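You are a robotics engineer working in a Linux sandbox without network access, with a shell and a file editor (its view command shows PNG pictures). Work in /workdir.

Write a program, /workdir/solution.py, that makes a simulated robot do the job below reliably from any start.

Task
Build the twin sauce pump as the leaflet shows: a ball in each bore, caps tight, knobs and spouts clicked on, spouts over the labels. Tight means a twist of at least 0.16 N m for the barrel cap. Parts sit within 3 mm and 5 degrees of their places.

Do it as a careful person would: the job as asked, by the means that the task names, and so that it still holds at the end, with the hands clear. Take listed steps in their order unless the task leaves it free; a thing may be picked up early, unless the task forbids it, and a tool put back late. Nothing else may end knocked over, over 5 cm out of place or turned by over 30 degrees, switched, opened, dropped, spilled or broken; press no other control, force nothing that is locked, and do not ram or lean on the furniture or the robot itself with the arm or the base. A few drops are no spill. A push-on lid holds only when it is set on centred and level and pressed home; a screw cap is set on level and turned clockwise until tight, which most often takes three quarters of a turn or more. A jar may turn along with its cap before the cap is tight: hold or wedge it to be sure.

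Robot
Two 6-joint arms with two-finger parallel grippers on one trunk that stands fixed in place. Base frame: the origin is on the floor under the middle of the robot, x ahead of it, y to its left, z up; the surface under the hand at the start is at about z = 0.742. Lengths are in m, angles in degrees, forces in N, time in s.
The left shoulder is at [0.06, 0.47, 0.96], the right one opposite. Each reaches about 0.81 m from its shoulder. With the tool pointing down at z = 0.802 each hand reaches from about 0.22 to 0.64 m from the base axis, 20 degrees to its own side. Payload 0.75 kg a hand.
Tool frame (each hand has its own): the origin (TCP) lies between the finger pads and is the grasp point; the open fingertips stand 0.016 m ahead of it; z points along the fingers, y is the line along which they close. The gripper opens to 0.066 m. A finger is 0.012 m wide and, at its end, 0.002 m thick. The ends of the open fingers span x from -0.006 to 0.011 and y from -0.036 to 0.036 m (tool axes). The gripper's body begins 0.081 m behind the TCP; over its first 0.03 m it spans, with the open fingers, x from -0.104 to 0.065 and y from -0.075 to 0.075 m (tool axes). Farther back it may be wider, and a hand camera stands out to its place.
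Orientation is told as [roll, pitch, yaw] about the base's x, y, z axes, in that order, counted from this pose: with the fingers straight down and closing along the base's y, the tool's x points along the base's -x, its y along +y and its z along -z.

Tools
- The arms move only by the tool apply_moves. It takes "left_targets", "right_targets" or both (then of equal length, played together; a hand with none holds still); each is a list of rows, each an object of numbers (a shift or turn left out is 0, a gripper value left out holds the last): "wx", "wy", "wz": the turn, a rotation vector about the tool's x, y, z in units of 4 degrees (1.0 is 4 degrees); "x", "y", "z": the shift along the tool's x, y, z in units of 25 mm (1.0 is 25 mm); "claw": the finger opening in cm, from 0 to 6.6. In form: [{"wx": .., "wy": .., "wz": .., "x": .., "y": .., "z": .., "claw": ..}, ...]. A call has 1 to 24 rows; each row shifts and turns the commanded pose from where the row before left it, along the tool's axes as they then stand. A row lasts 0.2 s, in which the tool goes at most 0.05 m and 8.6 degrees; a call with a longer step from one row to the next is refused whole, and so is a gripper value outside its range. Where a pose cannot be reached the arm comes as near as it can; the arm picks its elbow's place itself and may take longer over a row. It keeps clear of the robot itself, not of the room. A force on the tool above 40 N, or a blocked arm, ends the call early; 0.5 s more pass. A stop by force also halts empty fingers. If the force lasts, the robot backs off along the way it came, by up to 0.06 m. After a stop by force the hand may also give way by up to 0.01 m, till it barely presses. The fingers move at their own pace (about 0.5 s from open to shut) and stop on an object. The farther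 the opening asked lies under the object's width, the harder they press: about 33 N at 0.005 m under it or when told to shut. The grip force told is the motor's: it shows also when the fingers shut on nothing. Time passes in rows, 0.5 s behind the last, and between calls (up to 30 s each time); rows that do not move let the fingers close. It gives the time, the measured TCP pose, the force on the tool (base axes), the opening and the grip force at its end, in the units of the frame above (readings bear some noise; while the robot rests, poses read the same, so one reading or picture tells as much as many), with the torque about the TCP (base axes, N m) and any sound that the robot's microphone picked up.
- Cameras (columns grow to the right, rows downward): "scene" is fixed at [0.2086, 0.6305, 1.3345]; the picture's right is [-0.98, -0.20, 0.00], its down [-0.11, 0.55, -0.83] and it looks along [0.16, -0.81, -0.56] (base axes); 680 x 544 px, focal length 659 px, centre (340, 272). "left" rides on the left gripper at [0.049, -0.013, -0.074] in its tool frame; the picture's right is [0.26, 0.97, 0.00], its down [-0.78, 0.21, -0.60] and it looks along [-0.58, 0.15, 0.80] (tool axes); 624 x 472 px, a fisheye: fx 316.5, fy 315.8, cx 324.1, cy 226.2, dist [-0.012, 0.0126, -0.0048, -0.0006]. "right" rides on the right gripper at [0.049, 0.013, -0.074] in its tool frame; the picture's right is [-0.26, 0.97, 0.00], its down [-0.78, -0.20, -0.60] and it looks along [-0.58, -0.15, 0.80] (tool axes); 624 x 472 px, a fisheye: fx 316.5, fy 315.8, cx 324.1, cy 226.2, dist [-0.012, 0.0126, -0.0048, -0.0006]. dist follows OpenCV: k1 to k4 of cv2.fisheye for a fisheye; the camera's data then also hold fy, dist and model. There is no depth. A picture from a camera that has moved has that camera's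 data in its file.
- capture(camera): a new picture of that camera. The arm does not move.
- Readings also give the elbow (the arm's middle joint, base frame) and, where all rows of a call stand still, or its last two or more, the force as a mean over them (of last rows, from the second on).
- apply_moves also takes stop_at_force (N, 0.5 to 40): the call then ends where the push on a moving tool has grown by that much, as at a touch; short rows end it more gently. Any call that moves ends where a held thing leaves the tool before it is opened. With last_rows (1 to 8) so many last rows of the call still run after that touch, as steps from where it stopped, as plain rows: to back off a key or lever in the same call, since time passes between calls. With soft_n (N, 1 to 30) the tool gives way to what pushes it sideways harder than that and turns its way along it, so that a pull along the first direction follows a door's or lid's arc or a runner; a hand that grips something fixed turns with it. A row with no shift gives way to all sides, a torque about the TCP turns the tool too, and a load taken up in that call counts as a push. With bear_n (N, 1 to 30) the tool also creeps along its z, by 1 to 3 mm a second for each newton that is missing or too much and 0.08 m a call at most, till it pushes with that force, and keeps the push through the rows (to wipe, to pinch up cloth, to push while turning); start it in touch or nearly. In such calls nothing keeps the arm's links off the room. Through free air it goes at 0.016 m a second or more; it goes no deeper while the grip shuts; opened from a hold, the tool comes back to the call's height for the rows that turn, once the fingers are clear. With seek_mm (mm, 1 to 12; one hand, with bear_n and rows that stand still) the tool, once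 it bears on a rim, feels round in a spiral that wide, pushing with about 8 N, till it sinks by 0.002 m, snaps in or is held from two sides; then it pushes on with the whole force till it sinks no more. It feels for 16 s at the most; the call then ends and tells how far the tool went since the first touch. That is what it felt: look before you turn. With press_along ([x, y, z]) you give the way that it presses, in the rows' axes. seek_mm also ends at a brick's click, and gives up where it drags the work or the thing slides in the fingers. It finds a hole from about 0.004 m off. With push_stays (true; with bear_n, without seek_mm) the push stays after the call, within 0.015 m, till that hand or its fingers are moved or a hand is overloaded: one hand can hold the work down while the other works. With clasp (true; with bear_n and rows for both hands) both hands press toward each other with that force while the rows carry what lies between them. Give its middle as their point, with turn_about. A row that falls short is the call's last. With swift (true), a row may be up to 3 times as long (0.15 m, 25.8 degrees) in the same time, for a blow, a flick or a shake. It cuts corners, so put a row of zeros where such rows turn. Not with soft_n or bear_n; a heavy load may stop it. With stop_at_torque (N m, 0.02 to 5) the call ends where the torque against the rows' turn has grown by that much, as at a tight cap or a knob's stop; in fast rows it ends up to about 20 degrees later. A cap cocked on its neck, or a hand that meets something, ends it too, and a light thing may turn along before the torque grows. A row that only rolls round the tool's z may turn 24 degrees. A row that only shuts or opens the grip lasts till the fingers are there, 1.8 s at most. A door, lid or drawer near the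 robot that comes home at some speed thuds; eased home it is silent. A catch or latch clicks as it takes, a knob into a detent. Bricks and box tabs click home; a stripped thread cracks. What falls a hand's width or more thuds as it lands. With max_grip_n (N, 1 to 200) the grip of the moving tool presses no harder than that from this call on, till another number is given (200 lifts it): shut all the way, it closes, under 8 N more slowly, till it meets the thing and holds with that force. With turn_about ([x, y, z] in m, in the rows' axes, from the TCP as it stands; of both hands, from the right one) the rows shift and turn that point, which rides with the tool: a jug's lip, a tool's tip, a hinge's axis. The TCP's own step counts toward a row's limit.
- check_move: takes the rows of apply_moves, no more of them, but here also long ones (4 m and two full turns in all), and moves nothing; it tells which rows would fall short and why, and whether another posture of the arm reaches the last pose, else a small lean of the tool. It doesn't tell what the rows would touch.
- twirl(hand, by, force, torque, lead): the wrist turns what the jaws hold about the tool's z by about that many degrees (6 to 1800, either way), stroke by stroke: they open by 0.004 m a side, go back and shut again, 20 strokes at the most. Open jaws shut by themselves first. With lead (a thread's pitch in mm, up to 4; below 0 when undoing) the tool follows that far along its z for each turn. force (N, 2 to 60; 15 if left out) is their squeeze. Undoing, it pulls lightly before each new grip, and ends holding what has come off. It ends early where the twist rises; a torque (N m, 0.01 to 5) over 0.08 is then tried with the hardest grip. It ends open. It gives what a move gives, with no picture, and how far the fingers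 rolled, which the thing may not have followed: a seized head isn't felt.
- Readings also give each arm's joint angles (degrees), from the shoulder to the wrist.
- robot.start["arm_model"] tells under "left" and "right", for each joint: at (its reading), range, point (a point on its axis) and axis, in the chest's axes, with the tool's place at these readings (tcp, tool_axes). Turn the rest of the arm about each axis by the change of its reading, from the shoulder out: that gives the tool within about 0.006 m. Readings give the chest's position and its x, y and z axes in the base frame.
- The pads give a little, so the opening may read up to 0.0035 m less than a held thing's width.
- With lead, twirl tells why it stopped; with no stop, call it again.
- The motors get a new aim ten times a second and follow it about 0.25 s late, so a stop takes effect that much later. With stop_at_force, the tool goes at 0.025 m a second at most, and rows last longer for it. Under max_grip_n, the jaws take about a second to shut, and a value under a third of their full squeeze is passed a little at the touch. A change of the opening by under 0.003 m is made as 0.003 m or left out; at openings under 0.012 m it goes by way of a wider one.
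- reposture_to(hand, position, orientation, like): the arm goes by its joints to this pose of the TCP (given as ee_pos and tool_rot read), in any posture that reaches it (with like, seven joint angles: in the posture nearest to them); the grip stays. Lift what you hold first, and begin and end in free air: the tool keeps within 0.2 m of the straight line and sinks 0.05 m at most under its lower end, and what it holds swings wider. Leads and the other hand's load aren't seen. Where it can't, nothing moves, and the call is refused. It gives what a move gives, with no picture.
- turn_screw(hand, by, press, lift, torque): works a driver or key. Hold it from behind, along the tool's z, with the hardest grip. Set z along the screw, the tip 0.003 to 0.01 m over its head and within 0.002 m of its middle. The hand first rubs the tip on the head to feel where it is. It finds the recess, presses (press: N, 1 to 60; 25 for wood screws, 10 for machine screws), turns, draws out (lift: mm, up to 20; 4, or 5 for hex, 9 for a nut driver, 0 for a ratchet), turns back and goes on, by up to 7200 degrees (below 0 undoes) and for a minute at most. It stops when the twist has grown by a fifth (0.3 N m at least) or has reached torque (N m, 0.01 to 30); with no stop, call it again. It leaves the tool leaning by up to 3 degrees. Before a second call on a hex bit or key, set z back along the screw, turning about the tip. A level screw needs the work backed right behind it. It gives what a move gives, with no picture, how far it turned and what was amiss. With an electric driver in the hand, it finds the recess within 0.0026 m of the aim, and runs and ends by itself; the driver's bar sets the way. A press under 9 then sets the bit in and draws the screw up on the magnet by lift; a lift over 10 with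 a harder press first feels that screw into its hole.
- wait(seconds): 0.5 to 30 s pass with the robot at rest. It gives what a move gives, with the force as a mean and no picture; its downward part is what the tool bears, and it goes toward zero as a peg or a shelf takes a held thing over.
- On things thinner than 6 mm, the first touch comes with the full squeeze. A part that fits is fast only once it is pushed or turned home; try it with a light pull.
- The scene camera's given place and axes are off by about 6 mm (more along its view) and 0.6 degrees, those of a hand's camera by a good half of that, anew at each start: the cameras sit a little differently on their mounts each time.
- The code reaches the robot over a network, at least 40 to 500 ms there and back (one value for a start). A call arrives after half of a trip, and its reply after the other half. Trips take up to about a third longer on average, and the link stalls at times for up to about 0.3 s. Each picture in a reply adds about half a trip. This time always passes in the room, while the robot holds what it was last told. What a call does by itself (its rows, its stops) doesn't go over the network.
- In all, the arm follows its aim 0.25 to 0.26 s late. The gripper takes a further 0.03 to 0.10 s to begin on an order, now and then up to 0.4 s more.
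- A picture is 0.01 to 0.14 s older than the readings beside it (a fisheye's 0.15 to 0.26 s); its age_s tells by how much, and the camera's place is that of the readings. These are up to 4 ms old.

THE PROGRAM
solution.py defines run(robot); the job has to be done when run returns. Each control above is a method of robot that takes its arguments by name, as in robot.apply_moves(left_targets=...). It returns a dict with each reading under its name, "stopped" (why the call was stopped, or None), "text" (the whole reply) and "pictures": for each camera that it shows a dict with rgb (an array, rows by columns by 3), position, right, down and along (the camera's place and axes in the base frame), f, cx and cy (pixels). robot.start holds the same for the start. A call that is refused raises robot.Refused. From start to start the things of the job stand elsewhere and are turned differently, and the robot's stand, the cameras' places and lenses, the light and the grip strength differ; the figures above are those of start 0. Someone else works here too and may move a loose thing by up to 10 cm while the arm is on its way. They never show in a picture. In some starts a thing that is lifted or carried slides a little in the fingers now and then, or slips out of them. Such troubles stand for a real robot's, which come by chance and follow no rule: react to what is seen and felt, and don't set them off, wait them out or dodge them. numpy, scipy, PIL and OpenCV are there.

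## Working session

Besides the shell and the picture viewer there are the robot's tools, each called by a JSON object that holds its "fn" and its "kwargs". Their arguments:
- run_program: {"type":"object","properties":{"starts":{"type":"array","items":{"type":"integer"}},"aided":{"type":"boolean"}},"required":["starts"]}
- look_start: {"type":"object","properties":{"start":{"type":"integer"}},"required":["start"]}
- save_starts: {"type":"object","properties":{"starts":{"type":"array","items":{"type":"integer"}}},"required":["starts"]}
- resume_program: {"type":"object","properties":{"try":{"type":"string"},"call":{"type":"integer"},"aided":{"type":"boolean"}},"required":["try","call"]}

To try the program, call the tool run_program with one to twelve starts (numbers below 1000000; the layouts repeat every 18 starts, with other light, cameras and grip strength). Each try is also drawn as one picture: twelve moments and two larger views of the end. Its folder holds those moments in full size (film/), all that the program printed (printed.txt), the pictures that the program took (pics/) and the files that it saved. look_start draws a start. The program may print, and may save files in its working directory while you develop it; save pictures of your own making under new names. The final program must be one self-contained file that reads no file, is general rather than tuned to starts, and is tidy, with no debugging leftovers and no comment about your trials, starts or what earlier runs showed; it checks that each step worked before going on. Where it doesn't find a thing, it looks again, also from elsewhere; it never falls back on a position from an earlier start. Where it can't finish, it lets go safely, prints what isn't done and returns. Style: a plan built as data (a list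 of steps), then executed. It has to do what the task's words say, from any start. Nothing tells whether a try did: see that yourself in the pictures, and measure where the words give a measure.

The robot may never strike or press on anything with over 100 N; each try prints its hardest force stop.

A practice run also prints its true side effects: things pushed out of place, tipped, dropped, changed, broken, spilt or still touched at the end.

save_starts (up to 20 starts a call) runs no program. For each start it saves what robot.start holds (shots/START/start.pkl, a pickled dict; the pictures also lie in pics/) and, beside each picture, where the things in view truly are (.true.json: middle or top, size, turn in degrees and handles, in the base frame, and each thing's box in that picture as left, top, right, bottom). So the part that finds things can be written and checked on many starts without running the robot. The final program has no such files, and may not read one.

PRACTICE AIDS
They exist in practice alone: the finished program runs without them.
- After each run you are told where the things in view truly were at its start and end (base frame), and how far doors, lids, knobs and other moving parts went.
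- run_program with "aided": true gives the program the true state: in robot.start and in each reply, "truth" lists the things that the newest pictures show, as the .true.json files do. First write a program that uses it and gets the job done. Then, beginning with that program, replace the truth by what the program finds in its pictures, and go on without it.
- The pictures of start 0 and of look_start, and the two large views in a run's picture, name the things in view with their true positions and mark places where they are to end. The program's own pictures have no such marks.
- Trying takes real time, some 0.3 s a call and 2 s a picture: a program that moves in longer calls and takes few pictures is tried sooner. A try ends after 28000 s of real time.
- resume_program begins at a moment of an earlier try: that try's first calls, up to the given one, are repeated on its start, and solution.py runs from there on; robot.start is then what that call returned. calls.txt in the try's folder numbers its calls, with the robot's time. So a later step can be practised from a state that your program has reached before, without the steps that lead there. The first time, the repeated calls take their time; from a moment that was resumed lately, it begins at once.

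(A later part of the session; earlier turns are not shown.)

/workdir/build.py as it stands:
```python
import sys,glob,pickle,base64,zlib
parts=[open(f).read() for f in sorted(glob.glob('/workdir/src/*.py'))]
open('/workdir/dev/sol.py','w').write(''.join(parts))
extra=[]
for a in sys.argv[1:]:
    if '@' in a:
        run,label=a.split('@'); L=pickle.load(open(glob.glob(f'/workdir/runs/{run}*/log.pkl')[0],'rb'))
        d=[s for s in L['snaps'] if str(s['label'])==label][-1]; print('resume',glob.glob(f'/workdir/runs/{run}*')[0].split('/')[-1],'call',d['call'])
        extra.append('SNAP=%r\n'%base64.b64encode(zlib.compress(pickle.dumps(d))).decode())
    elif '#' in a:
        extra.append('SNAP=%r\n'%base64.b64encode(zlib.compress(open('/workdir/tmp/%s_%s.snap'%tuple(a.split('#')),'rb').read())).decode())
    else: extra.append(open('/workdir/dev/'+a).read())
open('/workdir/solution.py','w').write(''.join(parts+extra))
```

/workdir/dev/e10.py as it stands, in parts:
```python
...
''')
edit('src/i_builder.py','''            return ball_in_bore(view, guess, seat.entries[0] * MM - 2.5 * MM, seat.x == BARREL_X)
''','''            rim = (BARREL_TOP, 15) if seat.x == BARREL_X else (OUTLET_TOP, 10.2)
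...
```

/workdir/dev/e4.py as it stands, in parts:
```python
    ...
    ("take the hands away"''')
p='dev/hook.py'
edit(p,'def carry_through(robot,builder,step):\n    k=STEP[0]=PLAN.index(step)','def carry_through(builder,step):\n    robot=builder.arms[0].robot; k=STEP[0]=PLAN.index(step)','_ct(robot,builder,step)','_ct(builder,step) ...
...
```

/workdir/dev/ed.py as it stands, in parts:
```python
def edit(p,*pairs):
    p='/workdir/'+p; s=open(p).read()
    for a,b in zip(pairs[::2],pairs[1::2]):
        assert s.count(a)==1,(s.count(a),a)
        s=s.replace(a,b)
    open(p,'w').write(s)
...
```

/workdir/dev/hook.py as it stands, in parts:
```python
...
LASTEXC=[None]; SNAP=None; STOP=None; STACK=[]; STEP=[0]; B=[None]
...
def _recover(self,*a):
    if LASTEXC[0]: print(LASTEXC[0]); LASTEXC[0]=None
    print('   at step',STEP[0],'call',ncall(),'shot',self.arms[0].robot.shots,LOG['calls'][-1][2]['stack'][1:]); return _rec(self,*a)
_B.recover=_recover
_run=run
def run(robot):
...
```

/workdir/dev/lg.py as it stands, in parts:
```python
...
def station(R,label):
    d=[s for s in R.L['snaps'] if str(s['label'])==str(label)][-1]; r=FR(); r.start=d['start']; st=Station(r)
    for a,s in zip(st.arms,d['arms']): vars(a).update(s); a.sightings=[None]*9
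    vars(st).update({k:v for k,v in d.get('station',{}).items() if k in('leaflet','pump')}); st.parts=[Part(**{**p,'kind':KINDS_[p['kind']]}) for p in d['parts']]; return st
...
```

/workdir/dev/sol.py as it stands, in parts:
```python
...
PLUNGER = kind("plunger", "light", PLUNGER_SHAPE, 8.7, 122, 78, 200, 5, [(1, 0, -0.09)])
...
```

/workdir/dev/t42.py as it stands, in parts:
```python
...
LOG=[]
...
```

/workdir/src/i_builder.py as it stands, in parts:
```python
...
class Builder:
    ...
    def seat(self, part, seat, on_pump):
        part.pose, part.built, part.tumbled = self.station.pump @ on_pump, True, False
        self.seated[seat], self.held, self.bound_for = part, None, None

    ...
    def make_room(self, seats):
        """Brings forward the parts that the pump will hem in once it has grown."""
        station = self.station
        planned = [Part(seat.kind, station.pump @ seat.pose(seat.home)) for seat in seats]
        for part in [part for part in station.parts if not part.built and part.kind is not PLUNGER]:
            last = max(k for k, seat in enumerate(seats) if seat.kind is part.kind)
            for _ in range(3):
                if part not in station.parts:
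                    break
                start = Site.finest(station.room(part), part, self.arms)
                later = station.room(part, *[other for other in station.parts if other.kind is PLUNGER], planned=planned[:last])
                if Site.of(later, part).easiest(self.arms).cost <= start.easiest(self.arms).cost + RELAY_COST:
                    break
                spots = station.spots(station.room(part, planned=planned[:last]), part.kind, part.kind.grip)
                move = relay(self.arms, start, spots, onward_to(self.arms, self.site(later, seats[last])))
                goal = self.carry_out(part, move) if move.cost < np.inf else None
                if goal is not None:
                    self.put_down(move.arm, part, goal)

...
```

{"fn": "run_program", "kwargs": {"starts": [113,200,205,207,210,214,216,104], "aided": true}}

```text
start 113: the program ran to its end; ended at 207 s after 120 calls; force stops 0; side effects: none; picture: runs/043_start113/film.png
truly, at the start (base frame, m): valve ball middle [0.668, 0.284, 0.749], turned 135.0 degrees; valve ball middle [0.342, 0.221, 0.749], turned 5.0 degrees; plunger middle [0.62, 0.305, 0.815], turned 90.0 degrees; return spring middle [0.413, 0.178, 0.76], turned -53.0 degrees; portion collar middle [0.61, 0.063, 0.748], turned 45.0 degrees; valve ball middle [0.533, 0.223, 0.749], turned 157.0 degrees; valve ball middle [0.328, -0.046, 0.749], turned -49.0 degrees; plunger middle [0.62, -0.185, 0.815], turned 90.0 degrees; return spring middle [0.368, -0.251, 0.759], turned 170.0 degrees; portion collar middle [0.469, -0.164, 0.748], turned -108.0 degrees; barrel cap middle [0.647, 0.142, 0.75], turned -178.0 degrees; plunger knob middle [0.4, -0.047, 0.754], turned -22.0 degrees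; spout middle [0.317, 0.088, 0.753], turned 175.0 degrees; barrel cap middle [0.338, -0.101, 0.75], turned -2.0 degrees; plunger knob middle [0.385, 0.081, 0.754], turned 174.0 degrees; spout middle [0.486, 0.287, 0.754], turned -1.0 degrees
truly, at the end (base frame, m): valve ball middle [0.668, 0.284, 0.749], turned 135.0 degrees; valve ball middle [0.342, 0.221, 0.749], turned 5.0 degrees; plunger middle [0.62, 0.305, 0.815], turned 90.0 degrees; return spring middle [0.413, 0.178, 0.76], turned -53.0 degrees; portion collar middle [0.396, 0.015, 0.748], turned 11.0 degrees; valve ball middle [0.533, 0.223, 0.749], turned 157.0 degrees; valve ball middle [0.328, -0.046, 0.749], turned -49.0 degrees; plunger middle [0.62, -0.185, 0.815], turned 90.0 degrees; return spring middle [0.368, -0.251, 0.759], turned 170.0 degrees; portion collar middle [0.469, -0.164, 0.748], turned -108.0 degrees; barrel cap middle [0.647, 0.142, 0.75], turned -178.0 degrees; plunger knob middle [0.4, -0.047, 0.754], turned -22.0 degrees; spout middle [0.317, 0.088, 0.753], turned 175.0 degrees; barrel cap middle [0.338, -0.101, 0.75], turned -2.0 degrees; plunger knob middle [0.385, 0.081, 0.754], turned 174.0 degrees; spout middle [0.486, 0.287, 0.754], turned -1.0 degrees
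ke_room
    last = max(k for k, seat in enumerate(seats) if seat.kind is part.kind)
ValueError: max() iterable argument is empty

   at step 7 call 104 shot 35 ('recover', 'review_pump', 'peer')
Trouble with 'bring forward the parts behind the pump': max() iterable argument is empty
Traceback (most recent call last):
  File "solution.py", line 2151, in g
    try: return f(*a,**k)
                ~^^^^^^^^
  File "solution.py", line 2000, in make_room
    last = max(k for k, seat in enumerate(seats) if seat.kind is part.kind)
ValueError: max() iterable argument is empty

   at step 7 call 107 shot 36 ('recover', 'review_pump', 'peer')
Trouble with 'bring forward the parts behind the pump': max() iterable argument is empty
Traceback (most recent call last):
  File "solution.py", line 2151, in g
    try: return f(*a,**k)
                ~^^^^^^^^
  File "solution.py", line 2000, in make_room
    last = max(k for k, seat in enumerate(seats) if seat.kind is part.kind)
ValueError: max() iterable argument is empty

   at step 7 call 110 shot 37 ('recover', 'review_pump', 'peer')
Trouble with 'bring forward the parts behind the pump': max() iterable argument is empty
Traceback (most recent call last):
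  File "solution.py", line 2151, in g
    try: return f(*a,**k)
                ~^^^^^^^^
  File "solution.py", line 2000, in make_room
    last = max(k for k, seat in enumerate(seats) if seat.kind is part.kind)
ValueError: max() iterable argument is empty

   at step 7 call 113 shot 38 ('recover', 'review_pump', 'peer')
Trouble with 'bring forward the parts behind the pump': max() iterable argument is empty
Traceback (most recent call last):
  File "solution.py", line 2151, in g
    try: return f(*a,**k)
                ~^^^^^^^^
  File "solution.py", line 2000, in make_room
    last = max(k for k, seat in enumerate(seats) if seat.kind is part.kind)
ValueError: max() iterable argument is empty

   at step 7 call 116 shot 39 ('recover', 'review_pump', 'peer')
Not done: bring forward the parts behind the pump; put in the plunger at x = 25, y = 50 mm; put in the plunger at x = 25, y = -50 mm; screw on the red cap at x = 25, y = 50 mm; screw on the yellow cap at x = 25, y = -50 mm; put on the spring at x = 25, y = 50 mm; put on the spring at x = 25, y = -50 mm; put on the red collar at x = 25, y = 50 mm; put on the yellow collar at x = 25, y = -50 mm; click on the knob at x = 25, y = 50 mm; click on the knob at x = 25, y = -50 mm
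calls 120 pics 40 t 207 cpu 37 real 291

start 200: the program ran to its end; ended at 109 s after 65 calls; force stops 0; side effects: none; picture: runs/043_start200/film.png
truly, at the start (base frame, m): valve ball middle [0.383, 0.358, 0.749], turned -102.0 degrees; valve ball middle [0.321, 0.172, 0.749], turned -111.0 degrees; plunger middle [0.52, 0.305, 0.815], turned 90.0 degrees; return spring middle [0.531, 0.004, 0.76], turned -128.0 degrees; portion collar middle [0.338, -0.078, 0.748], turned 122.0 degrees; valve ball middle [0.356, -0.069, 0.749], turned 75.0 degrees; valve ball middle [0.281, -0.184, 0.749], turned 179.0 degrees; plunger middle [0.52, -0.185, 0.815], turned 90.0 degrees; return spring middle [0.503, 0.061, 0.76], turned -19.0 degrees; portion collar middle [0.449, -0.07, 0.748], turned 79.0 degrees; barrel cap middle [0.605, 0.315, 0.75], turned 7.0 degrees; plunger knob middle [0.308, 0.099, 0.754], turned -172.0 degrees; spout middle [0.248, 0.176, 0.754], turned 90.0 degrees; barrel cap middle [0.312, 0.267, 0.75], turned 138.0 degrees; plunger knob middle [0.285, 0.024, 0.754], turned 154.0 degrees; spout middle [0.252, -0.053, 0.754], turned 36.0 degrees
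truly, at the end (base frame, m): valve ball middle [0.383, 0.358, 0.749], turned -102.0 degrees; valve ball middle [0.321, 0.172, 0.749], turned -111.0 degrees; plunger middle [0.52, 0.305, 0.815], turned 90.0 degrees; return spring middle [0.531, 0.004, 0.76], turned -128.0 degrees; portion collar middle [0.338, -0.078, 0.748], turned 122.0 degrees; valve ball middle [0.356, -0.069, 0.749], turned 75.0 degrees; valve ball middle [0.281, -0.184, 0.749], turned 179.0 degrees; plunger middle [0.52, -0.185, 0.815], turned 90.0 degrees; return spring middle [0.503, 0.061, 0.76], turned -19.0 degrees; portion collar middle [0.449, -0.07, 0.748], turned 79.0 degrees; barrel cap middle [0.605, 0.315, 0.75], turned 7.0 degrees; plunger knob middle [0.308, 0.099, 0.754], turned -172.0 degrees; spout middle [0.248, 0.176, 0.754], turned 90.0 degrees; barrel cap middle [0.312, 0.267, 0.75], turned 138.0 degrees; plunger knob middle [0.285, 0.024, 0.754], turned 154.0 degrees; spout middle [0.252, -0.053, 0.754], turned 36.0 degrees
erate(seats) if seat.kind is part.kind)
ValueError: max() iterable argument is empty

   at step 7 call 65 shot 30 ('get_ready', 'survey', 'calibrate', 'park')
Trouble with 'bring forward the parts behind the pump': max() iterable argument is empty
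Traceback (most recent call last):
  File "solution.py", line 2151, in g
    try: return f(*a,**k)
                ~^^^^^^^^
  File "solution.py", line 2000, in make_room
    last = max(k for k, seat in enumerate(seats) if seat.kind is part.kind)
ValueError: max() iterable argument is empty

   at step 7 call 65 shot 30 ('get_ready', 'survey', 'calibrate', 'park')
Trouble with 'bring forward the parts behind the pump': max() iterable argument is empty
Traceback (most recent call last):
  File "solution.py", line 2151, in g
    try: return f(*a,**k)
                ~^^^^^^^^
  File "solution.py", line 2000, in make_room
    last = max(k for k, seat in enumerate(seats) if seat.kind is part.kind)
ValueError: max() iterable argument is empty

   at step 7 call 65 shot 30 ('get_ready', 'survey', 'calibrate', 'park')
Trouble with 'bring forward the parts behind the pump': max() iterable argument is empty
Traceback (most recent call last):
  File "solution.py", line 2151, in g
    try: return f(*a,**k)
                ~^^^^^^^^
  File "solution.py", line 2000, in make_room
    last = max(k for k, seat in enumerate(seats) if seat.kind is part.kind)
ValueError: max() iterable argument is empty

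   at step 7 call 65 shot 30 ('get_ready', 'survey', 'calibrate', 'park')
Trouble with 'bring forward the parts behind the pump': max() iterable argument is empty
Traceback (most recent call last):
  File "solution.py", line 2151, in g
    try: return f(*a,**k)
                ~^^^^^^^^
  File "solution.py", line 2000, in make_room
    last = max(k for k, seat in enumerate(seats) if seat.kind is part.kind)
ValueError: max() iterable argument is empty

   at step 7 call 65 shot 30 ('get_ready', 'survey', 'calibrate', 'park')
Not done: bring forward the parts behind the pump; put in the plunger at x = 25, y = 50 mm; put in the plunger at x = 25, y = -50 mm; screw on the red cap at x = 25, y = 50 mm; screw on the yellow cap at x = 25, y = -50 mm; put on the spring at x = 25, y = 50 mm; put on the spring at x = 25, y = -50 mm; put on the red collar at x = 25, y = 50 mm; put on the yellow collar at x = 25, y = -50 mm; click on the knob at x = 25, y = 50 mm; click on the knob at x = 25, y = -50 mm
calls 65 pics 30 t 109 cpu 32 real 215

start 205: the program ran to its end; ended at 110 s after 65 calls; force stops 0; side effects: none; picture: runs/043_start205/film.png
truly, at the start (base frame, m): valve ball middle [0.399, 0.032, 0.749], turned -77.0 degrees; valve ball middle [0.585, -0.029, 0.749], turned 1.0 degrees; plunger middle [0.57, 0.155, 0.815], turned 90.0 degrees; return spring middle [0.51, 0.049, 0.76], turned -25.0 degrees; portion collar middle [0.423, 0.19, 0.748], turned -5.0 degrees; valve ball middle [0.617, -0.075, 0.749], turned -162.0 degrees; valve ball middle [0.32, -0.301, 0.749], turned 137.0 degrees; plunger middle [0.57, -0.335, 0.815], turned 90.0 degrees; return spring middle [0.403, -0.231, 0.76], turned 117.0 degrees; portion collar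 middle [0.287, -0.111, 0.748], turned 96.0 degrees; barrel cap middle [0.332, 0.067, 0.75], turned -175.0 degrees; plunger knob middle [0.341, -0.163, 0.754], turned -124.0 degrees; spout middle [0.263, 0.026, 0.752], turned -6.0 degrees; barrel cap middle [0.685, -0.384, 0.75], turned -122.0 degrees; plunger knob middle [0.449, -0.298, 0.754], turned -140.0 degrees; spout middle [0.557, -0.144, 0.754], turned 104.0 degrees
truly, at the end (base frame, m): valve ball middle [0.399, 0.032, 0.749], turned -77.0 degrees; valve ball middle [0.585, -0.029, 0.749], turned 1.0 degrees; plunger middle [0.57, 0.155, 0.815], turned 90.0 degrees; return spring middle [0.51, 0.049, 0.76], turned -25.0 degrees; portion collar middle [0.423, 0.19, 0.748], turned -5.0 degrees; valve ball middle [0.617, -0.075, 0.749], turned -162.0 degrees; valve ball middle [0.32, -0.301, 0.749], turned 137.0 degrees; plunger middle [0.57, -0.335, 0.815], turned 90.0 degrees; return spring middle [0.403, -0.231, 0.76], turned 117.0 degrees; portion collar middle [0.287, -0.111, 0.748], turned 96.0 degrees; barrel cap middle [0.332, 0.067, 0.75], turned -175.0 degrees; plunger knob middle [0.341, -0.163, 0.754], turned -124.0 degrees; spout middle [0.263, 0.026, 0.752], turned -6.0 degrees; barrel cap middle [0.685, -0.384, 0.75], turned -122.0 degrees; plunger knob middle [0.449, -0.298, 0.754], turned -140.0 degrees; spout middle [0.557, -0.144, 0.754], turned 104.0 degrees
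erate(seats) if seat.kind is part.kind)
ValueError: max() iterable argument is empty

   at step 7 call 65 shot 30 ('get_ready', 'survey', 'calibrate', 'park')
Trouble with 'bring forward the parts behind the pump': max() iterable argument is empty
Traceback (most recent call last):
  File "solution.py", line 2151, in g
    try: return f(*a,**k)
                ~^^^^^^^^
  File "solution.py", line 2000, in make_room
    last = max(k for k, seat in enumerate(seats) if seat.kind is part.kind)
ValueError: max() iterable argument is empty

   at step 7 call 65 shot 30 ('get_ready', 'survey', 'calibrate', 'park')
Trouble with 'bring forward the parts behind the pump': max() iterable argument is empty
Traceback (most recent call last):
  File "solution.py", line 2151, in g
    try: return f(*a,**k)
                ~^^^^^^^^
  File "solution.py", line 2000, in make_room
    last = max(k for k, seat in enumerate(seats) if seat.kind is part.kind)
ValueError: max() iterable argument is empty

   at step 7 call 65 shot 30 ('get_ready', 'survey', 'calibrate', 'park')
Trouble with 'bring forward the parts behind the pump': max() iterable argument is empty
Traceback (most recent call last):
  File "solution.py", line 2151, in g
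    try: return f(*a,**k)
                ~^^^^^^^^
  File "solution.py", line 2000, in make_room
    last = max(k for k, seat in enumerate(seats) if seat.kind is part.kind)
ValueError: max() iterable argument is empty

   at step 7 call 65 shot 30 ('get_ready', 'survey', 'calibrate', 'park')
Trouble with 'bring forward the parts behind the pump': max() iterable argument is empty
Traceback (most recent call last):
  File "solution.py", line 2151, in g
    try: return f(*a,**k)
                ~^^^^^^^^
  File "solution.py", line 2000, in make_room
    last = max(k for k, seat in enumerate(seats) if seat.kind is part.kind)
ValueError: max() iterable argument is empty

   at step 7 call 65 shot 30 ('get_ready', 'survey', 'calibrate', 'park')
Not done: bring forward the parts behind the pump; put in the plunger at x = 25, y = 50 mm; put in the plunger at x = 25, y = -50 mm; screw on the red cap at x = 25, y = 50 mm; screw on the yellow cap at x = 25, y = -50 mm; put on the spring at x = 25, y = 50 mm; put on the spring at x = 25, y = -50 mm; put on the red collar at x = 25, y = 50 mm; put on the yellow collar at x = 25, y = -50 mm; click on the knob at x = 25, y = 50 mm; click on the knob at x = 25, y = -50 mm
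calls 65 pics 30 t 110 cpu 28 real 184

start 207: the program ran to its end; ended at 119 s after 65 calls; force stops 0; side effects: none; picture: runs/043_start207/film.png
truly, at the start (base frame, m): valve ball middle [0.268, 0.403, 0.749], turned -36.0 degrees; valve ball middle [0.407, 0.308, 0.749], turned 68.0 degrees; plunger middle [0.52, 0.355, 0.815], turned 90.0 degrees; return spring middle [0.44, 0.397, 0.76], turned -36.0 degrees; portion collar middle [0.361, 0.322, 0.748], turned -176.0 degrees; valve ball middle [0.235, 0.06, 0.749], turned -125.0 degrees; valve ball middle [0.27, 0.058, 0.749], turned 75.0 degrees; plunger middle [0.52, -0.135, 0.815], turned 90.0 degrees; return spring middle [0.555, 0.024, 0.76], turned -122.0 degrees; portion collar middle [0.264, 0.109, 0.748], turned -21.0 degrees; barrel cap middle [0.52, 0.162, 0.75], turned -118.0 degrees; plunger knob middle [0.386, -0.035, 0.754], turned -28.0 degrees; spout middle [0.284, 0.334, 0.754], turned -105.0 degrees; barrel cap middle [0.29, 0.23, 0.75], turned -92.0 degrees; plunger knob middle [0.318, -0.115, 0.754], turned -68.0 degrees; spout middle [0.276, -0.017, 0.754], turned 89.0 degrees
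truly, at the end (base frame, m): valve ball middle [0.268, 0.403, 0.749], turned -36.0 degrees; valve ball middle [0.407, 0.308, 0.749], turned 68.0 degrees; plunger middle [0.52, 0.355, 0.815], turned 90.0 degrees; return spring middle [0.44, 0.397, 0.76], turned -36.0 degrees; portion collar middle [0.361, 0.322, 0.748], turned -176.0 degrees; valve ball middle [0.235, 0.06, 0.749], turned -125.0 degrees; valve ball middle [0.27, 0.058, 0.749], turned 75.0 degrees; plunger middle [0.52, -0.135, 0.815], turned 90.0 degrees; return spring middle [0.555, 0.024, 0.76], turned -122.0 degrees; portion collar middle [0.264, 0.109, 0.748], turned -21.0 degrees; barrel cap middle [0.52, 0.162, 0.75], turned -118.0 degrees; plunger knob middle [0.386, -0.035, 0.754], turned -28.0 degrees; spout middle [0.284, 0.334, 0.754], turned -105.0 degrees; barrel cap middle [0.29, 0.23, 0.75], turned -92.0 degrees; plunger knob middle [0.318, -0.115, 0.754], turned -68.0 degrees; spout middle [0.276, -0.017, 0.754], turned 89.0 degrees
erate(seats) if seat.kind is part.kind)
ValueError: max() iterable argument is empty

   at step 7 call 65 shot 30 ('get_ready', 'survey', 'calibrate', 'park')
Trouble with 'bring forward the parts behind the pump': max() iterable argument is empty
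Traceback (most recent call last):
  File "solution.py", line 2151, in g
    try: return f(*a,**k)
                ~^^^^^^^^
  File "solution.py", line 2000, in make_room
    last = max(k for k, seat in enumerate(seats) if seat.kind is part.kind)
ValueError: max() iterable argument is empty

   at step 7 call 65 shot 30 ('get_ready', 'survey', 'calibrate', 'park')
Trouble with 'bring forward the parts behind the pump': max() iterable argument is empty
Traceback (most recent call last):
  File "solution.py", line 2151, in g
    try: return f(*a,**k)
                ~^^^^^^^^
  File "solution.py", line 2000, in make_room
    last = max(k for k, seat in enumerate(seats) if seat.kind is part.kind)
ValueError: max() iterable argument is empty

   at step 7 call 65 shot 30 ('get_ready', 'survey', 'calibrate', 'park')
Trouble with 'bring forward the parts behind the pump': max() iterable argument is empty
Traceback (most recent call last):
  File "solution.py", line 2151, in g
    try: return f(*a,**k)
                ~^^^^^^^^
  File "solution.py", line 2000, in make_room
    last = max(k for k, seat in enumerate(seats) if seat.kind is part.kind)
ValueError: max() iterable argument is empty

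   at step 7 call 65 shot 30 ('get_ready', 'survey', 'calibrate', 'park')
Trouble with 'bring forward the parts behind the pump': max() iterable argument is empty
Traceback (most recent call last):
  File "solution.py", line 2151, in g
    try: return f(*a,**k)
                ~^^^^^^^^
  File "solution.py", line 2000, in make_room
    last = max(k for k, seat in enumerate(seats) if seat.kind is part.kind)
ValueError: max() iterable argument is empty

   at step 7 call 65 shot 30 ('get_ready', 'survey', 'calibrate', 'park')
Not done: bring forward the parts behind the pump; put in the plunger at x = 25, y = 50 mm; put in the plunger at x = 25, y = -50 mm; screw on the red cap at x = 25, y = 50 mm; screw on the yellow cap at x = 25, y = -50 mm; put on the spring at x = 25, y = 50 mm; put on the spring at x = 25, y = -50 mm; put on the red collar at x = 25, y = 50 mm; put on the yellow collar at x = 25, y = -50 mm; click on the knob at x = 25, y = 50 mm; click on the knob at x = 25, y = -50 mm
calls 65 pics 30 t 119 cpu 30 real 225

start 210: the program ran to its end; ended at 113 s after 63 calls; force stops 0; side effects: none; picture: runs/043_start210/film.png
truly, at the start (base frame, m): valve ball middle [0.525, -0.014, 0.749], turned -156.0 degrees; valve ball middle [0.321, 0.15, 0.749], turned -17.0 degrees; plunger middle [0.57, 0.355, 0.815], turned 90.0 degrees; return spring middle [0.439, -0.018, 0.76], turned -93.0 degrees; portion collar middle [0.44, 0.29, 0.748], turned -160.0 degrees; valve ball middle [0.291, -0.017, 0.749], turned 19.0 degrees; valve ball middle [0.252, -0.001, 0.747], turned 138.0 degrees; plunger middle [0.57, -0.135, 0.815], turned 90.0 degrees; return spring middle [0.482, -0.141, 0.76], turned -27.0 degrees; portion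 collar middle [0.534, -0.191, 0.748], turned -62.0 degrees; barrel cap middle [0.305, 0.065, 0.75], turned 111.0 degrees; plunger knob middle [0.367, 0.343, 0.754], turned 176.0 degrees; spout middle [0.343, 0.278, 0.754], turned 118.0 degrees; barrel cap middle [0.338, -0.136, 0.75], turned 77.0 degrees; plunger knob middle [0.472, -0.194, 0.754], turned -154.0 degrees; spout middle [0.367, -0.045, 0.754], turned -64.0 degrees
truly, at the end (base frame, m): valve ball middle [0.525, -0.014, 0.749], turned -156.0 degrees; valve ball middle [0.321, 0.15, 0.749], turned -17.0 degrees; plunger middle [0.57, 0.355, 0.815], turned 90.0 degrees; return spring middle [0.439, -0.018, 0.76], turned -93.0 degrees; portion collar middle [0.44, 0.29, 0.748], turned -160.0 degrees; valve ball middle [0.291, -0.017, 0.749], turned 19.0 degrees; valve ball middle [0.252, -0.001, 0.747], turned 138.0 degrees; plunger middle [0.57, -0.135, 0.815], turned 90.0 degrees; return spring middle [0.482, -0.141, 0.76], turned -27.0 degrees; portion collar middle [0.534, -0.191, 0.748], turned -62.0 degrees; barrel cap middle [0.305, 0.065, 0.75], turned 111.0 degrees; plunger knob middle [0.367, 0.343, 0.754], turned 176.0 degrees; spout middle [0.343, 0.278, 0.754], turned 118.0 degrees; barrel cap middle [0.338, -0.136, 0.75], turned 77.0 degrees; plunger knob middle [0.472, -0.194, 0.754], turned -154.0 degrees; spout middle [0.367, -0.045, 0.754], turned -64.0 degrees
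erate(seats) if seat.kind is part.kind)
ValueError: max() iterable argument is empty

   at step 7 call 63 shot 29 ('get_ready', 'survey', 'calibrate', 'park')
Trouble with 'bring forward the parts behind the pump': max() iterable argument is empty
Traceback (most recent call last):
  File "solution.py", line 2151, in g
    try: return f(*a,**k)
                ~^^^^^^^^
  File "solution.py", line 2000, in make_room
    last = max(k for k, seat in enumerate(seats) if seat.kind is part.kind)
ValueError: max() iterable argument is empty

   at step 7 call 63 shot 29 ('get_ready', 'survey', 'calibrate', 'park')
Trouble with 'bring forward the parts behind the pump': max() iterable argument is empty
Traceback (most recent call last):
  File "solution.py", line 2151, in g
    try: return f(*a,**k)
                ~^^^^^^^^
  File "solution.py", line 2000, in make_room
    last = max(k for k, seat in enumerate(seats) if seat.kind is part.kind)
ValueError: max() iterable argument is empty

   at step 7 call 63 shot 29 ('get_ready', 'survey', 'calibrate', 'park')
Trouble with 'bring forward the parts behind the pump': max() iterable argument is empty
Traceback (most recent call last):
  File "solution.py", line 2151, in g
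    try: return f(*a,**k)
                ~^^^^^^^^
  File "solution.py", line 2000, in make_room
    last = max(k for k, seat in enumerate(seats) if seat.kind is part.kind)
ValueError: max() iterable argument is empty

   at step 7 call 63 shot 29 ('get_ready', 'survey', 'calibrate', 'park')
Trouble with 'bring forward the parts behind the pump': max() iterable argument is empty
Traceback (most recent call last):
  File "solution.py", line 2151, in g
    try: return f(*a,**k)
                ~^^^^^^^^
  File "solution.py", line 2000, in make_room
    last = max(k for k, seat in enumerate(seats) if seat.kind is part.kind)
ValueError: max() iterable argument is empty

   at step 7 call 63 shot 29 ('get_ready', 'survey', 'calibrate', 'park')
Not done: bring forward the parts behind the pump; put in the plunger at x = 25, y = 50 mm; put in the plunger at x = 25, y = -50 mm; screw on the red cap at x = 25, y = 50 mm; screw on the yellow cap at x = 25, y = -50 mm; put on the spring at x = 25, y = 50 mm; put on the spring at x = 25, y = -50 mm; put on the red collar at x = 25, y = 50 mm; put on the yellow collar at x = 25, y = -50 mm; click on the knob at x = 25, y = 50 mm; click on the knob at x = 25, y = -50 mm
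calls 63 pics 29 t 113 cpu 31 real 216

start 214: the program ran to its end; ended at 114 s after 65 calls; force stops 0; side effects: none; picture: runs/043_start214/film.png
truly, at the start (base frame, m): valve ball middle [0.312, 0.206, 0.749], turned 10.0 degrees; valve ball middle [0.516, -0.086, 0.749], turned -26.0 degrees; plunger middle [0.52, 0.255, 0.815], turned 90.0 degrees; return spring middle [0.31, 0.271, 0.76], turned 23.0 degrees; portion collar middle [0.261, 0.284, 0.748], turned 18.0 degrees; valve ball middle [0.452, -0.157, 0.749], turned 11.0 degrees; valve ball middle [0.499, 0.098, 0.749], turned -71.0 degrees; plunger middle [0.52, -0.235, 0.815], turned 90.0 degrees; return spring middle [0.255, -0.274, 0.76], turned -83.0 degrees; portion collar middle [0.378, -0.126, 0.748], turned -119.0 degrees; barrel cap middle [0.292, -0.026, 0.75], turned -109.0 degrees; plunger knob middle [0.307, 0.093, 0.754], turned 99.0 degrees; spout middle [0.231, 0.047, 0.753], turned 154.0 degrees; barrel cap middle [0.321, -0.191, 0.75], turned -16.0 degrees; plunger knob middle [0.412, -0.246, 0.754], turned 39.0 degrees; spout middle [0.248, -0.133, 0.754], turned -45.0 degrees
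truly, at the end (base frame, m): valve ball middle [0.312, 0.206, 0.749], turned 10.0 degrees; valve ball middle [0.516, -0.086, 0.749], turned -26.0 degrees; plunger middle [0.52, 0.255, 0.815], turned 90.0 degrees; return spring middle [0.31, 0.271, 0.76], turned 23.0 degrees; portion collar middle [0.261, 0.284, 0.748], turned 18.0 degrees; valve ball middle [0.452, -0.157, 0.749], turned 11.0 degrees; valve ball middle [0.499, 0.098, 0.749], turned -71.0 degrees; plunger middle [0.52, -0.235, 0.815], turned 90.0 degrees; return spring middle [0.255, -0.274, 0.76], turned -83.0 degrees; portion collar middle [0.378, -0.126, 0.748], turned -119.0 degrees; barrel cap middle [0.292, -0.026, 0.75], turned -109.0 degrees; plunger knob middle [0.307, 0.093, 0.754], turned 99.0 degrees; spout middle [0.231, 0.047, 0.753], turned 154.0 degrees; barrel cap middle [0.321, -0.191, 0.75], turned -16.0 degrees; plunger knob middle [0.412, -0.246, 0.754], turned 39.0 degrees; spout middle [0.248, -0.133, 0.754], turned -45.0 degrees
erate(seats) if seat.kind is part.kind)
ValueError: max() iterable argument is empty

   at step 7 call 65 shot 30 ('get_ready', 'survey', 'calibrate', 'park')
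Trouble with 'bring forward the parts behind the pump': max() iterable argument is empty
Traceback (most recent call last):
  File "solution.py", line 2151, in g
    try: return f(*a,**k)
                ~^^^^^^^^
  File "solution.py", line 2000, in make_room
    last = max(k for k, seat in enumerate(seats) if seat.kind is part.kind)
ValueError: max() iterable argument is empty

   at step 7 call 65 shot 30 ('get_ready', 'survey', 'calibrate', 'park')
Trouble with 'bring forward the parts behind the pump': max() iterable argument is empty
Traceback (most recent call last):
  File "solution.py", line 2151, in g
    try: return f(*a,**k)
                ~^^^^^^^^
  File "solution.py", line 2000, in make_room
    last = max(k for k, seat in enumerate(seats) if seat.kind is part.kind)
ValueError: max() iterable argument is empty

   at step 7 call 65 shot 30 ('get_ready', 'survey', 'calibrate', 'park')
Trouble with 'bring forward the parts behind the pump': max() iterable argument is empty
Traceback (most recent call last):
  File "solution.py", line 2151, in g
    try: return f(*a,**k)
                ~^^^^^^^^
  File "solution.py", line 2000, in make_room
    last = max(k for k, seat in enumerate(seats) if seat.kind is part.kind)
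ValueError: max() iterable argument is empty

   at step 7 call 65 shot 30 ('get_ready', 'survey', 'calibrate', 'park')
Trouble with 'bring forward the parts behind the pump': max() iterable argument is empty
Traceback (most recent call last):
  File "solution.py", line 2151, in g
    try: return f(*a,**k)
                ~^^^^^^^^
  File "solution.py", line 2000, in make_room
    last = max(k for k, seat in enumerate(seats) if seat.kind is part.kind)
ValueError: max() iterable argument is empty

   at step 7 call 65 shot 30 ('get_ready', 'survey', 'calibrate', 'park')
Not done: bring forward the parts behind the pump; put in the plunger at x = 25, y = 50 mm; put in the plunger at x = 25, y = -50 mm; screw on the red cap at x = 25, y = 50 mm; screw on the yellow cap at x = 25, y = -50 mm; put on the spring at x = 25, y = 50 mm; put on the spring at x = 25, y = -50 mm; put on the red collar at x = 25, y = 50 mm; put on the yellow collar at x = 25, y = -50 mm; click on the knob at x = 25, y = 50 mm; click on the knob at x = 25, y = -50 mm
calls 65 pics 30 t 114 cpu 30 real 212

start 216: the program ran to its end; ended at 111 s after 65 calls; force stops 0; side effects: none; picture: runs/043_start216/film.png
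truly, at the start (base frame, m): valve ball middle [0.321, 0.178, 0.749], turned -19.0 degrees; valve ball middle [0.617, -0.178, 0.749], turned 89.0 degrees; plunger middle [0.57, 0.155, 0.815], turned 90.0 degrees; return spring middle [0.398, 0.113, 0.76], turned 58.0 degrees; portion collar middle [0.298, -0.031, 0.748], turned 19.0 degrees; valve ball middle [0.508, 0.088, 0.749], turned 154.0 degrees; valve ball middle [0.343, -0.026, 0.749], turned 22.0 degrees; plunger middle [0.57, -0.335, 0.815], turned 90.0 degrees; return spring middle [0.609, -0.267, 0.76], turned 130.0 degrees; portion collar middle [0.47, -0.239, 0.748], turned 120.0 degrees; barrel cap middle [0.561, -0.053, 0.75], turned 80.0 degrees; plunger knob middle [0.338, -0.14, 0.754], turned -64.0 degrees; spout middle [0.339, 0.094, 0.754], turned -85.0 degrees; barrel cap middle [0.415, -0.348, 0.75], turned -5.0 degrees; plunger knob middle [0.348, -0.232, 0.754], turned 13.0 degrees; spout middle [0.293, -0.215, 0.754], turned 5.0 degrees
truly, at the end (base frame, m): valve ball middle [0.321, 0.178, 0.749], turned -19.0 degrees; valve ball middle [0.617, -0.178, 0.749], turned 89.0 degrees; plunger middle [0.57, 0.155, 0.815], turned 90.0 degrees; return spring middle [0.398, 0.113, 0.76], turned 58.0 degrees; portion collar middle [0.298, -0.031, 0.748], turned 19.0 degrees; valve ball middle [0.508, 0.088, 0.749], turned 154.0 degrees; valve ball middle [0.343, -0.026, 0.749], turned 22.0 degrees; plunger middle [0.57, -0.335, 0.815], turned 90.0 degrees; return spring middle [0.609, -0.267, 0.76], turned 130.0 degrees; portion collar middle [0.47, -0.239, 0.748], turned 120.0 degrees; barrel cap middle [0.561, -0.053, 0.75], turned 80.0 degrees; plunger knob middle [0.338, -0.14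, 0.754], turned -64.0 degrees; spout middle [0.339, 0.094, 0.754], turned -85.0 degrees; barrel cap middle [0.415, -0.348, 0.75], turned -5.0 degrees; plunger knob middle [0.348, -0.232, 0.754], turned 13.0 degrees; spout middle [0.293, -0.215, 0.754], turned 5.0 degrees
erate(seats) if seat.kind is part.kind)
ValueError: max() iterable argument is empty

   at step 7 call 65 shot 30 ('get_ready', 'survey', 'calibrate', 'park')
Trouble with 'bring forward the parts behind the pump': max() iterable argument is empty
Traceback (most recent call last):
  File "solution.py", line 2151, in g
    try: return f(*a,**k)
                ~^^^^^^^^
  File "solution.py", line 2000, in make_room
    last = max(k for k, seat in enumerate(seats) if seat.kind is part.kind)
ValueError: max() iterable argument is empty

   at step 7 call 65 shot 30 ('get_ready', 'survey', 'calibrate', 'park')
Trouble with 'bring forward the parts behind the pump': max() iterable argument is empty
Traceback (most recent call last):
  File "solution.py", line 2151, in g
    try: return f(*a,**k)
                ~^^^^^^^^
  File "solution.py", line 2000, in make_room
    last = max(k for k, seat in enumerate(seats) if seat.kind is part.kind)
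ValueError: max() iterable argument is empty

   at step 7 call 65 shot 30 ('get_ready', 'survey', 'calibrate', 'park')
Trouble with 'bring forward the parts behind the pump': max() iterable argument is empty
Traceback (most recent call last):
  File "solution.py", line 2151, in g
    try: return f(*a,**k)
                ~^^^^^^^^
  File "solution.py", line 2000, in make_room
    last = max(k for k, seat in enumerate(seats) if seat.kind is part.kind)
ValueError: max() iterable argument is empty

   at step 7 call 65 shot 30 ('get_ready', 'survey', 'calibrate', 'park')
Trouble with 'bring forward the parts behind the pump': max() iterable argument is empty
Traceback (most recent call last):
  File "solution.py", line 2151, in g
    try: return f(*a,**k)
                ~^^^^^^^^
  File "solution.py", line 2000, in make_room
    last = max(k for k, seat in enumerate(seats) if seat.kind is part.kind)
ValueError: max() iterable argument is empty

   at step 7 call 65 shot 30 ('get_ready', 'survey', 'calibrate', 'park')
Not done: bring forward the parts behind the pump; put in the plunger at x = 25, y = 50 mm; put in the plunger at x = 25, y = -50 mm; screw on the red cap at x = 25, y = 50 mm; screw on the yellow cap at x = 25, y = -50 mm; put on the spring at x = 25, y = 50 mm; put on the spring at x = 25, y = -50 mm; put on the red collar at x = 25, y = 50 mm; put on the yellow collar at x = 25, y = -50 mm; click on the knob at x = 25, y = 50 mm; click on the knob at x = 25, y = -50 mm
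calls 65 pics 30 t 111 cpu 37 real 212

start 104: the program ran to its end; ended at 118 s after 65 calls; force stops 0; side effects: none; picture: runs/043_start104/film.png
truly, at the start (base frame, m): valve ball middle [0.542, -0.028, 0.749], turned 39.0 degrees; valve ball middle [0.322, 0.048, 0.749], turned 139.0 degrees; plunger middle [0.52, 0.305, 0.815], turned 90.0 degrees; return spring middle [0.326, 0.258, 0.76], turned -55.0 degrees; portion collar middle [0.394, 0.323, 0.748], turned -140.0 degrees; valve ball middle [0.281, -0.069, 0.749], turned -49.0 degrees; valve ball middle [0.321, -0.057, 0.749], turned 15.0 degrees; plunger middle [0.52, -0.185, 0.815], turned 90.0 degrees; return spring middle [0.428, -0.065, 0.76], turned 5.0 degrees; portion collar middle [0.294, -0.113, 0.748], turned 175.0 degrees; barrel cap middle [0.419, 0.222, 0.75], turned -154.0 degrees; plunger knob middle [0.245, 0.177, 0.754], turned 69.0 degrees; spout middle [0.666, 0.288, 0.754], turned 59.0 degrees; barrel cap middle [0.513, 0.044, 0.75], turned -98.0 degrees; plunger knob middle [0.259, 0.0, 0.754], turned -45.0 degrees; spout middle [0.33, -0.197, 0.754], turned 96.0 degrees
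truly, at the end (base frame, m): valve ball middle [0.542, -0.028, 0.749], turned 39.0 degrees; valve ball middle [0.322, 0.048, 0.749], turned 139.0 degrees; plunger middle [0.52, 0.305, 0.815], turned 90.0 degrees; return spring middle [0.326, 0.258, 0.76], turned -55.0 degrees; portion collar middle [0.394, 0.323, 0.748], turned -140.0 degrees; valve ball middle [0.281, -0.069, 0.749], turned -49.0 degrees; valve ball middle [0.321, -0.057, 0.749], turned 15.0 degrees; plunger middle [0.52, -0.185, 0.815], turned 90.0 degrees; return spring middle [0.428, -0.065, 0.76], turned 5.0 degrees; portion collar middle [0.294, -0.113, 0.748], turned 175.0 degrees; barrel cap middle [0.419, 0.222, 0.75], turned -154.0 degrees; spout middle [0.666, 0.288, 0.754], turned 59.0 degrees; barrel cap middle [0.513, 0.044, 0.75], turned -98.0 degrees; plunger knob middle [0.259, 0.0, 0.754], turned -45.0 degrees; spout middle [0.33, -0.197, 0.754], turned 96.0 degrees; juice beaker middle [0.285, -0.388, 0.778], turned 90.0 degrees
erate(seats) if seat.kind is part.kind)
ValueError: max() iterable argument is empty

   at step 7 call 65 shot 30 ('get_ready', 'survey', 'calibrate', 'park')
Trouble with 'bring forward the parts behind the pump': max() iterable argument is empty
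Traceback (most recent call last):
  File "solution.py", line 2151, in g
    try: return f(*a,**k)
                ~^^^^^^^^
  File "solution.py", line 2000, in make_room
    last = max(k for k, seat in enumerate(seats) if seat.kind is part.kind)
ValueError: max() iterable argument is empty

   at step 7 call 65 shot 30 ('get_ready', 'survey', 'calibrate', 'park')
Trouble with 'bring forward the parts behind the pump': max() iterable argument is empty
Traceback (most recent call last):
  File "solution.py", line 2151, in g
    try: return f(*a,**k)
                ~^^^^^^^^
  File "solution.py", line 2000, in make_room
    last = max(k for k, seat in enumerate(seats) if seat.kind is part.kind)
ValueError: max() iterable argument is empty

   at step 7 call 65 shot 30 ('get_ready', 'survey', 'calibrate', 'park')
Trouble with 'bring forward the parts behind the pump': max() iterable argument is empty
Traceback (most recent call last):
  File "solution.py", line 2151, in g
    try: return f(*a,**k)
                ~^^^^^^^^
  File "solution.py", line 2000, in make_room
    last = max(k for k, seat in enumerate(seats) if seat.kind is part.kind)
ValueError: max() iterable argument is empty

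   at step 7 call 65 shot 30 ('get_ready', 'survey', 'calibrate', 'park')
Trouble with 'bring forward the parts behind the pump': max() iterable argument is empty
Traceback (most recent call last):
  File "solution.py", line 2151, in g
    try: return f(*a,**k)
                ~^^^^^^^^
  File "solution.py", line 2000, in make_room
    last = max(k for k, seat in enumerate(seats) if seat.kind is part.kind)
ValueError: max() iterable argument is empty

   at step 7 call 65 shot 30 ('get_ready', 'survey', 'calibrate', 'park')
Not done: bring forward the parts behind the pump; put in the plunger at x = 25, y = 50 mm; put in the plunger at x = 25, y = -50 mm; screw on the red cap at x = 25, y = 50 mm; screw on the yellow cap at x = 25, y = -50 mm; put on the spring at x = 25, y = 50 mm; put on the spring at x = 25, y = -50 mm; put on the red collar at x = 25, y = 50 mm; put on the yellow collar at x = 25, y = -50 mm; click on the knob at x = 25, y = 50 mm; click on the knob at x = 25, y = -50 mm
calls 65 pics 30 t 118 cpu 34 real 209
```

```bash
cd /workdir/dev && python3 - <<'EOF'
from ed import *
edit('src/i_builder.py','''        for part in [part for part in station.parts if not part.built and part.kind is not PLUNGER]:
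            last = max(k for k, seat in enumerate(seats) if seat.kind is part.kind)
''','''        order = {seat.kind: k for k, seat in enumerate(seats) if seat.kind is not PLUNGER}
        for part in [part for part in station.parts if part.kind in order and not part.built]:
            last = order[part.kind]
''')
edit('dev/hook.py',"    if LASTEXC[0]: print(LASTEXC[0]); LASTEXC[0]=None\n","    if LASTEXC[0]:\n        print(LASTEXC[0][-500:]); LASTEXC[0]=None; LOG['crashes']=LOG.get('crashes',0)+1\n        if LOG['crashes']>1: raise SystemExit\n")
EOF
cd .. && python3 build.py hook.py topple.py && cat dev/t42.py
```

```text
# dry run on a kinematic mock
from sol import *
import sol,pickle,sys,time,os
np.set_printoptions(precision=1,suppress=True,linewidth=200)
KINDS_={k.name:k for k in [BALL,SPOUT,PLUNGER,SPRING,KNOB,*CAPS.values(),*COLLARS.values()]}
class Mock:
    class Refused(Exception): pass
    def __init__(s,start): s.start=start; s.n=0; s.rows=0; s.pics=0
def send(self,path,opening=None,rest=2,**o):
    self.robot.n+=1; self.robot.rows+=len(path)+rest
    for q in path: self.joints=np.clip(self.joints,q-DEAD_BAND,q+DEAD_BAND); self.aim=self.links(q)[-1]
    if opening is not None: self.opening=opening
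Arm.send=send
def look(self): self.robot.pics+=1; return 1
Arm.look=look; Arm.bear=lambda s,p,f: setattr(s,'snapped',True)
Station.sight=lambda s,p,v: True; Station.track_pump=lambda s,v:True; Builder.sits=lambda s,*a:True; Builder.holds=lambda s,a,p:True
sol.fit_shape=lambda sh,g,*a,**k: Fit(g,np.eye(6)*1e9,1,100)
def shut(self,arm,part): arm.opening=part.kind.width; arm.load=inverse(arm.tool)@part.pose
Builder.shut=shut
LOG=[]
FAIL=set()
def measure(s,arm,part,base=None):
    arm.look()
    if 'fail' in sys.argv[0:1]+[os.environ.get('F','')] and part.kind.name not in FAIL: FAIL.add(part.kind.name); raise Trouble('test')
Builder.measure=measure
_c=Builder.carry_out
def carry(self,part,move):
    q=[move.arm.joints_for(t)[2]/DEG for t in(move.taking,move.setting)]; l=[angle(t[:3,2],-Z)/DEG for t in(move.taking,move.setting)]; far=np.hypot(*(move.setting[:2,3]-[0,0]))
    pump=abs(move.setting[0,3])<0.06 and abs(move.setting[1,3])<0.09
    if move.cost>2.5 or not pump: LOG.append('%s%s(%d,%d)%s c%.1f l%d/%d e%d/%d k%.0f'%(move.arm.name[0].upper(),part.kind.name.split()[-1],*part.place[:2]/MM,'' if pump else '>(%d,%d)'%tuple(move.setting[:2,3]/MM),move.cost,*l,*q,self.station.room(part).clearance(move.taking,gape(part.kind))/MM))
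    return _c(self,part,move)
Builder.carry_out=carry
_r=Builder.roll_up
def roll(self,arm,part): _r(self,arm,part); part.pose=levelled(part.pose)@spun(np.random.uniform(-1,1)*Z)
Builder.roll_up=roll
_s=Builder.stroke
def stroke(self,arm,axis,span):
    self.tt=getattr(self,'tt',0)
    if self.tt==0: LOG.append('screw %s l%d n%d'%(arm.name[0],angle(arm.tool[:3,2],-Z)/DEG+.5,span/DEG/15+.5))
    left=720*DEG-self.tt; arm.torque=0
    turned,_=_s(self,arm,axis,min(span,left)); self.tt+=turned
    if self.tt>719*DEG: self.tt=0; return turned,True
    return turned,False
Builder.stroke=stroke
for k in map(int,sys.argv[1:]):
    *parts,lf,errs,start=pickle.load(open('/workdir/tmp/L%d.pkl'%k,'rb')); r=Mock(start); b=Builder(r); st=b.station; st.leaflet=lf; st.parts=[Part(KINDS_[n],p) for n,p in parts]; np.random.seed(k)
    for a,e in zip(st.arms,errs): a.errors=e; a.sightings=[None]*9; a.joints=a.wish=a.joints_for(pointing(a.base*[1,1,0]+[0.21,-a.side*0.05,0.28],0))
    LOG.clear(); t0=time.time(); ok=all(carry_through(b,s) for s in PLAN[1:])
    if not ok:
        seat=[s for s in SEATS if s not in b.seated][0]; p=b.loose(seat)[0]; room=st.room(p); print('   part',p.place/MM,p.tilt/DEG,np.arctan2(-p.pose[1,2],-p.pose[0,2])/DEG,'leaflet',np.array(lf)/MM,[(q.kind.name,((q.place-p.place)[:2]/MM).round().tolist()) for q in st.parts if 0<np.linalg.norm(q.place-p.place)<0.08])
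        for nm,S in(('take',Site.of(room,p)),('seat',b.site(room,seat))):
          for a in st.arms:
            o=[]
            for l in LEANS:
                T=[S.tool(j,l) for j in range(24) if S.misfit(S.tool(j,l))<np.inf]; T=[t for t in T if min(a.slack(t),a.slack(raised(t,S.rise)))>0]
                if T: o.append('%d:%d f%.1f c%.0f'%(round(l/DEG),len(T),fingers_at(T[0],p.kind.width)[:,2].min()/MM,max(min(room.clearance(t,gape(p.kind)),room.clearance(raised(t,S.rise),gape(p.kind,15*MM))-4*MM) for t in T)/MM))
            print('   ',nm,a.name,' '.join(o))
    print(k,ok,'pump',(-st.arms[0].base[:2]+[0.06,0.47]).round(2).tolist(),'calls',r.n,'rows',r.rows,'pics',r.pics,'t%.0f'%(time.time()-t0),'; '.join(LOG),flush=True)
```

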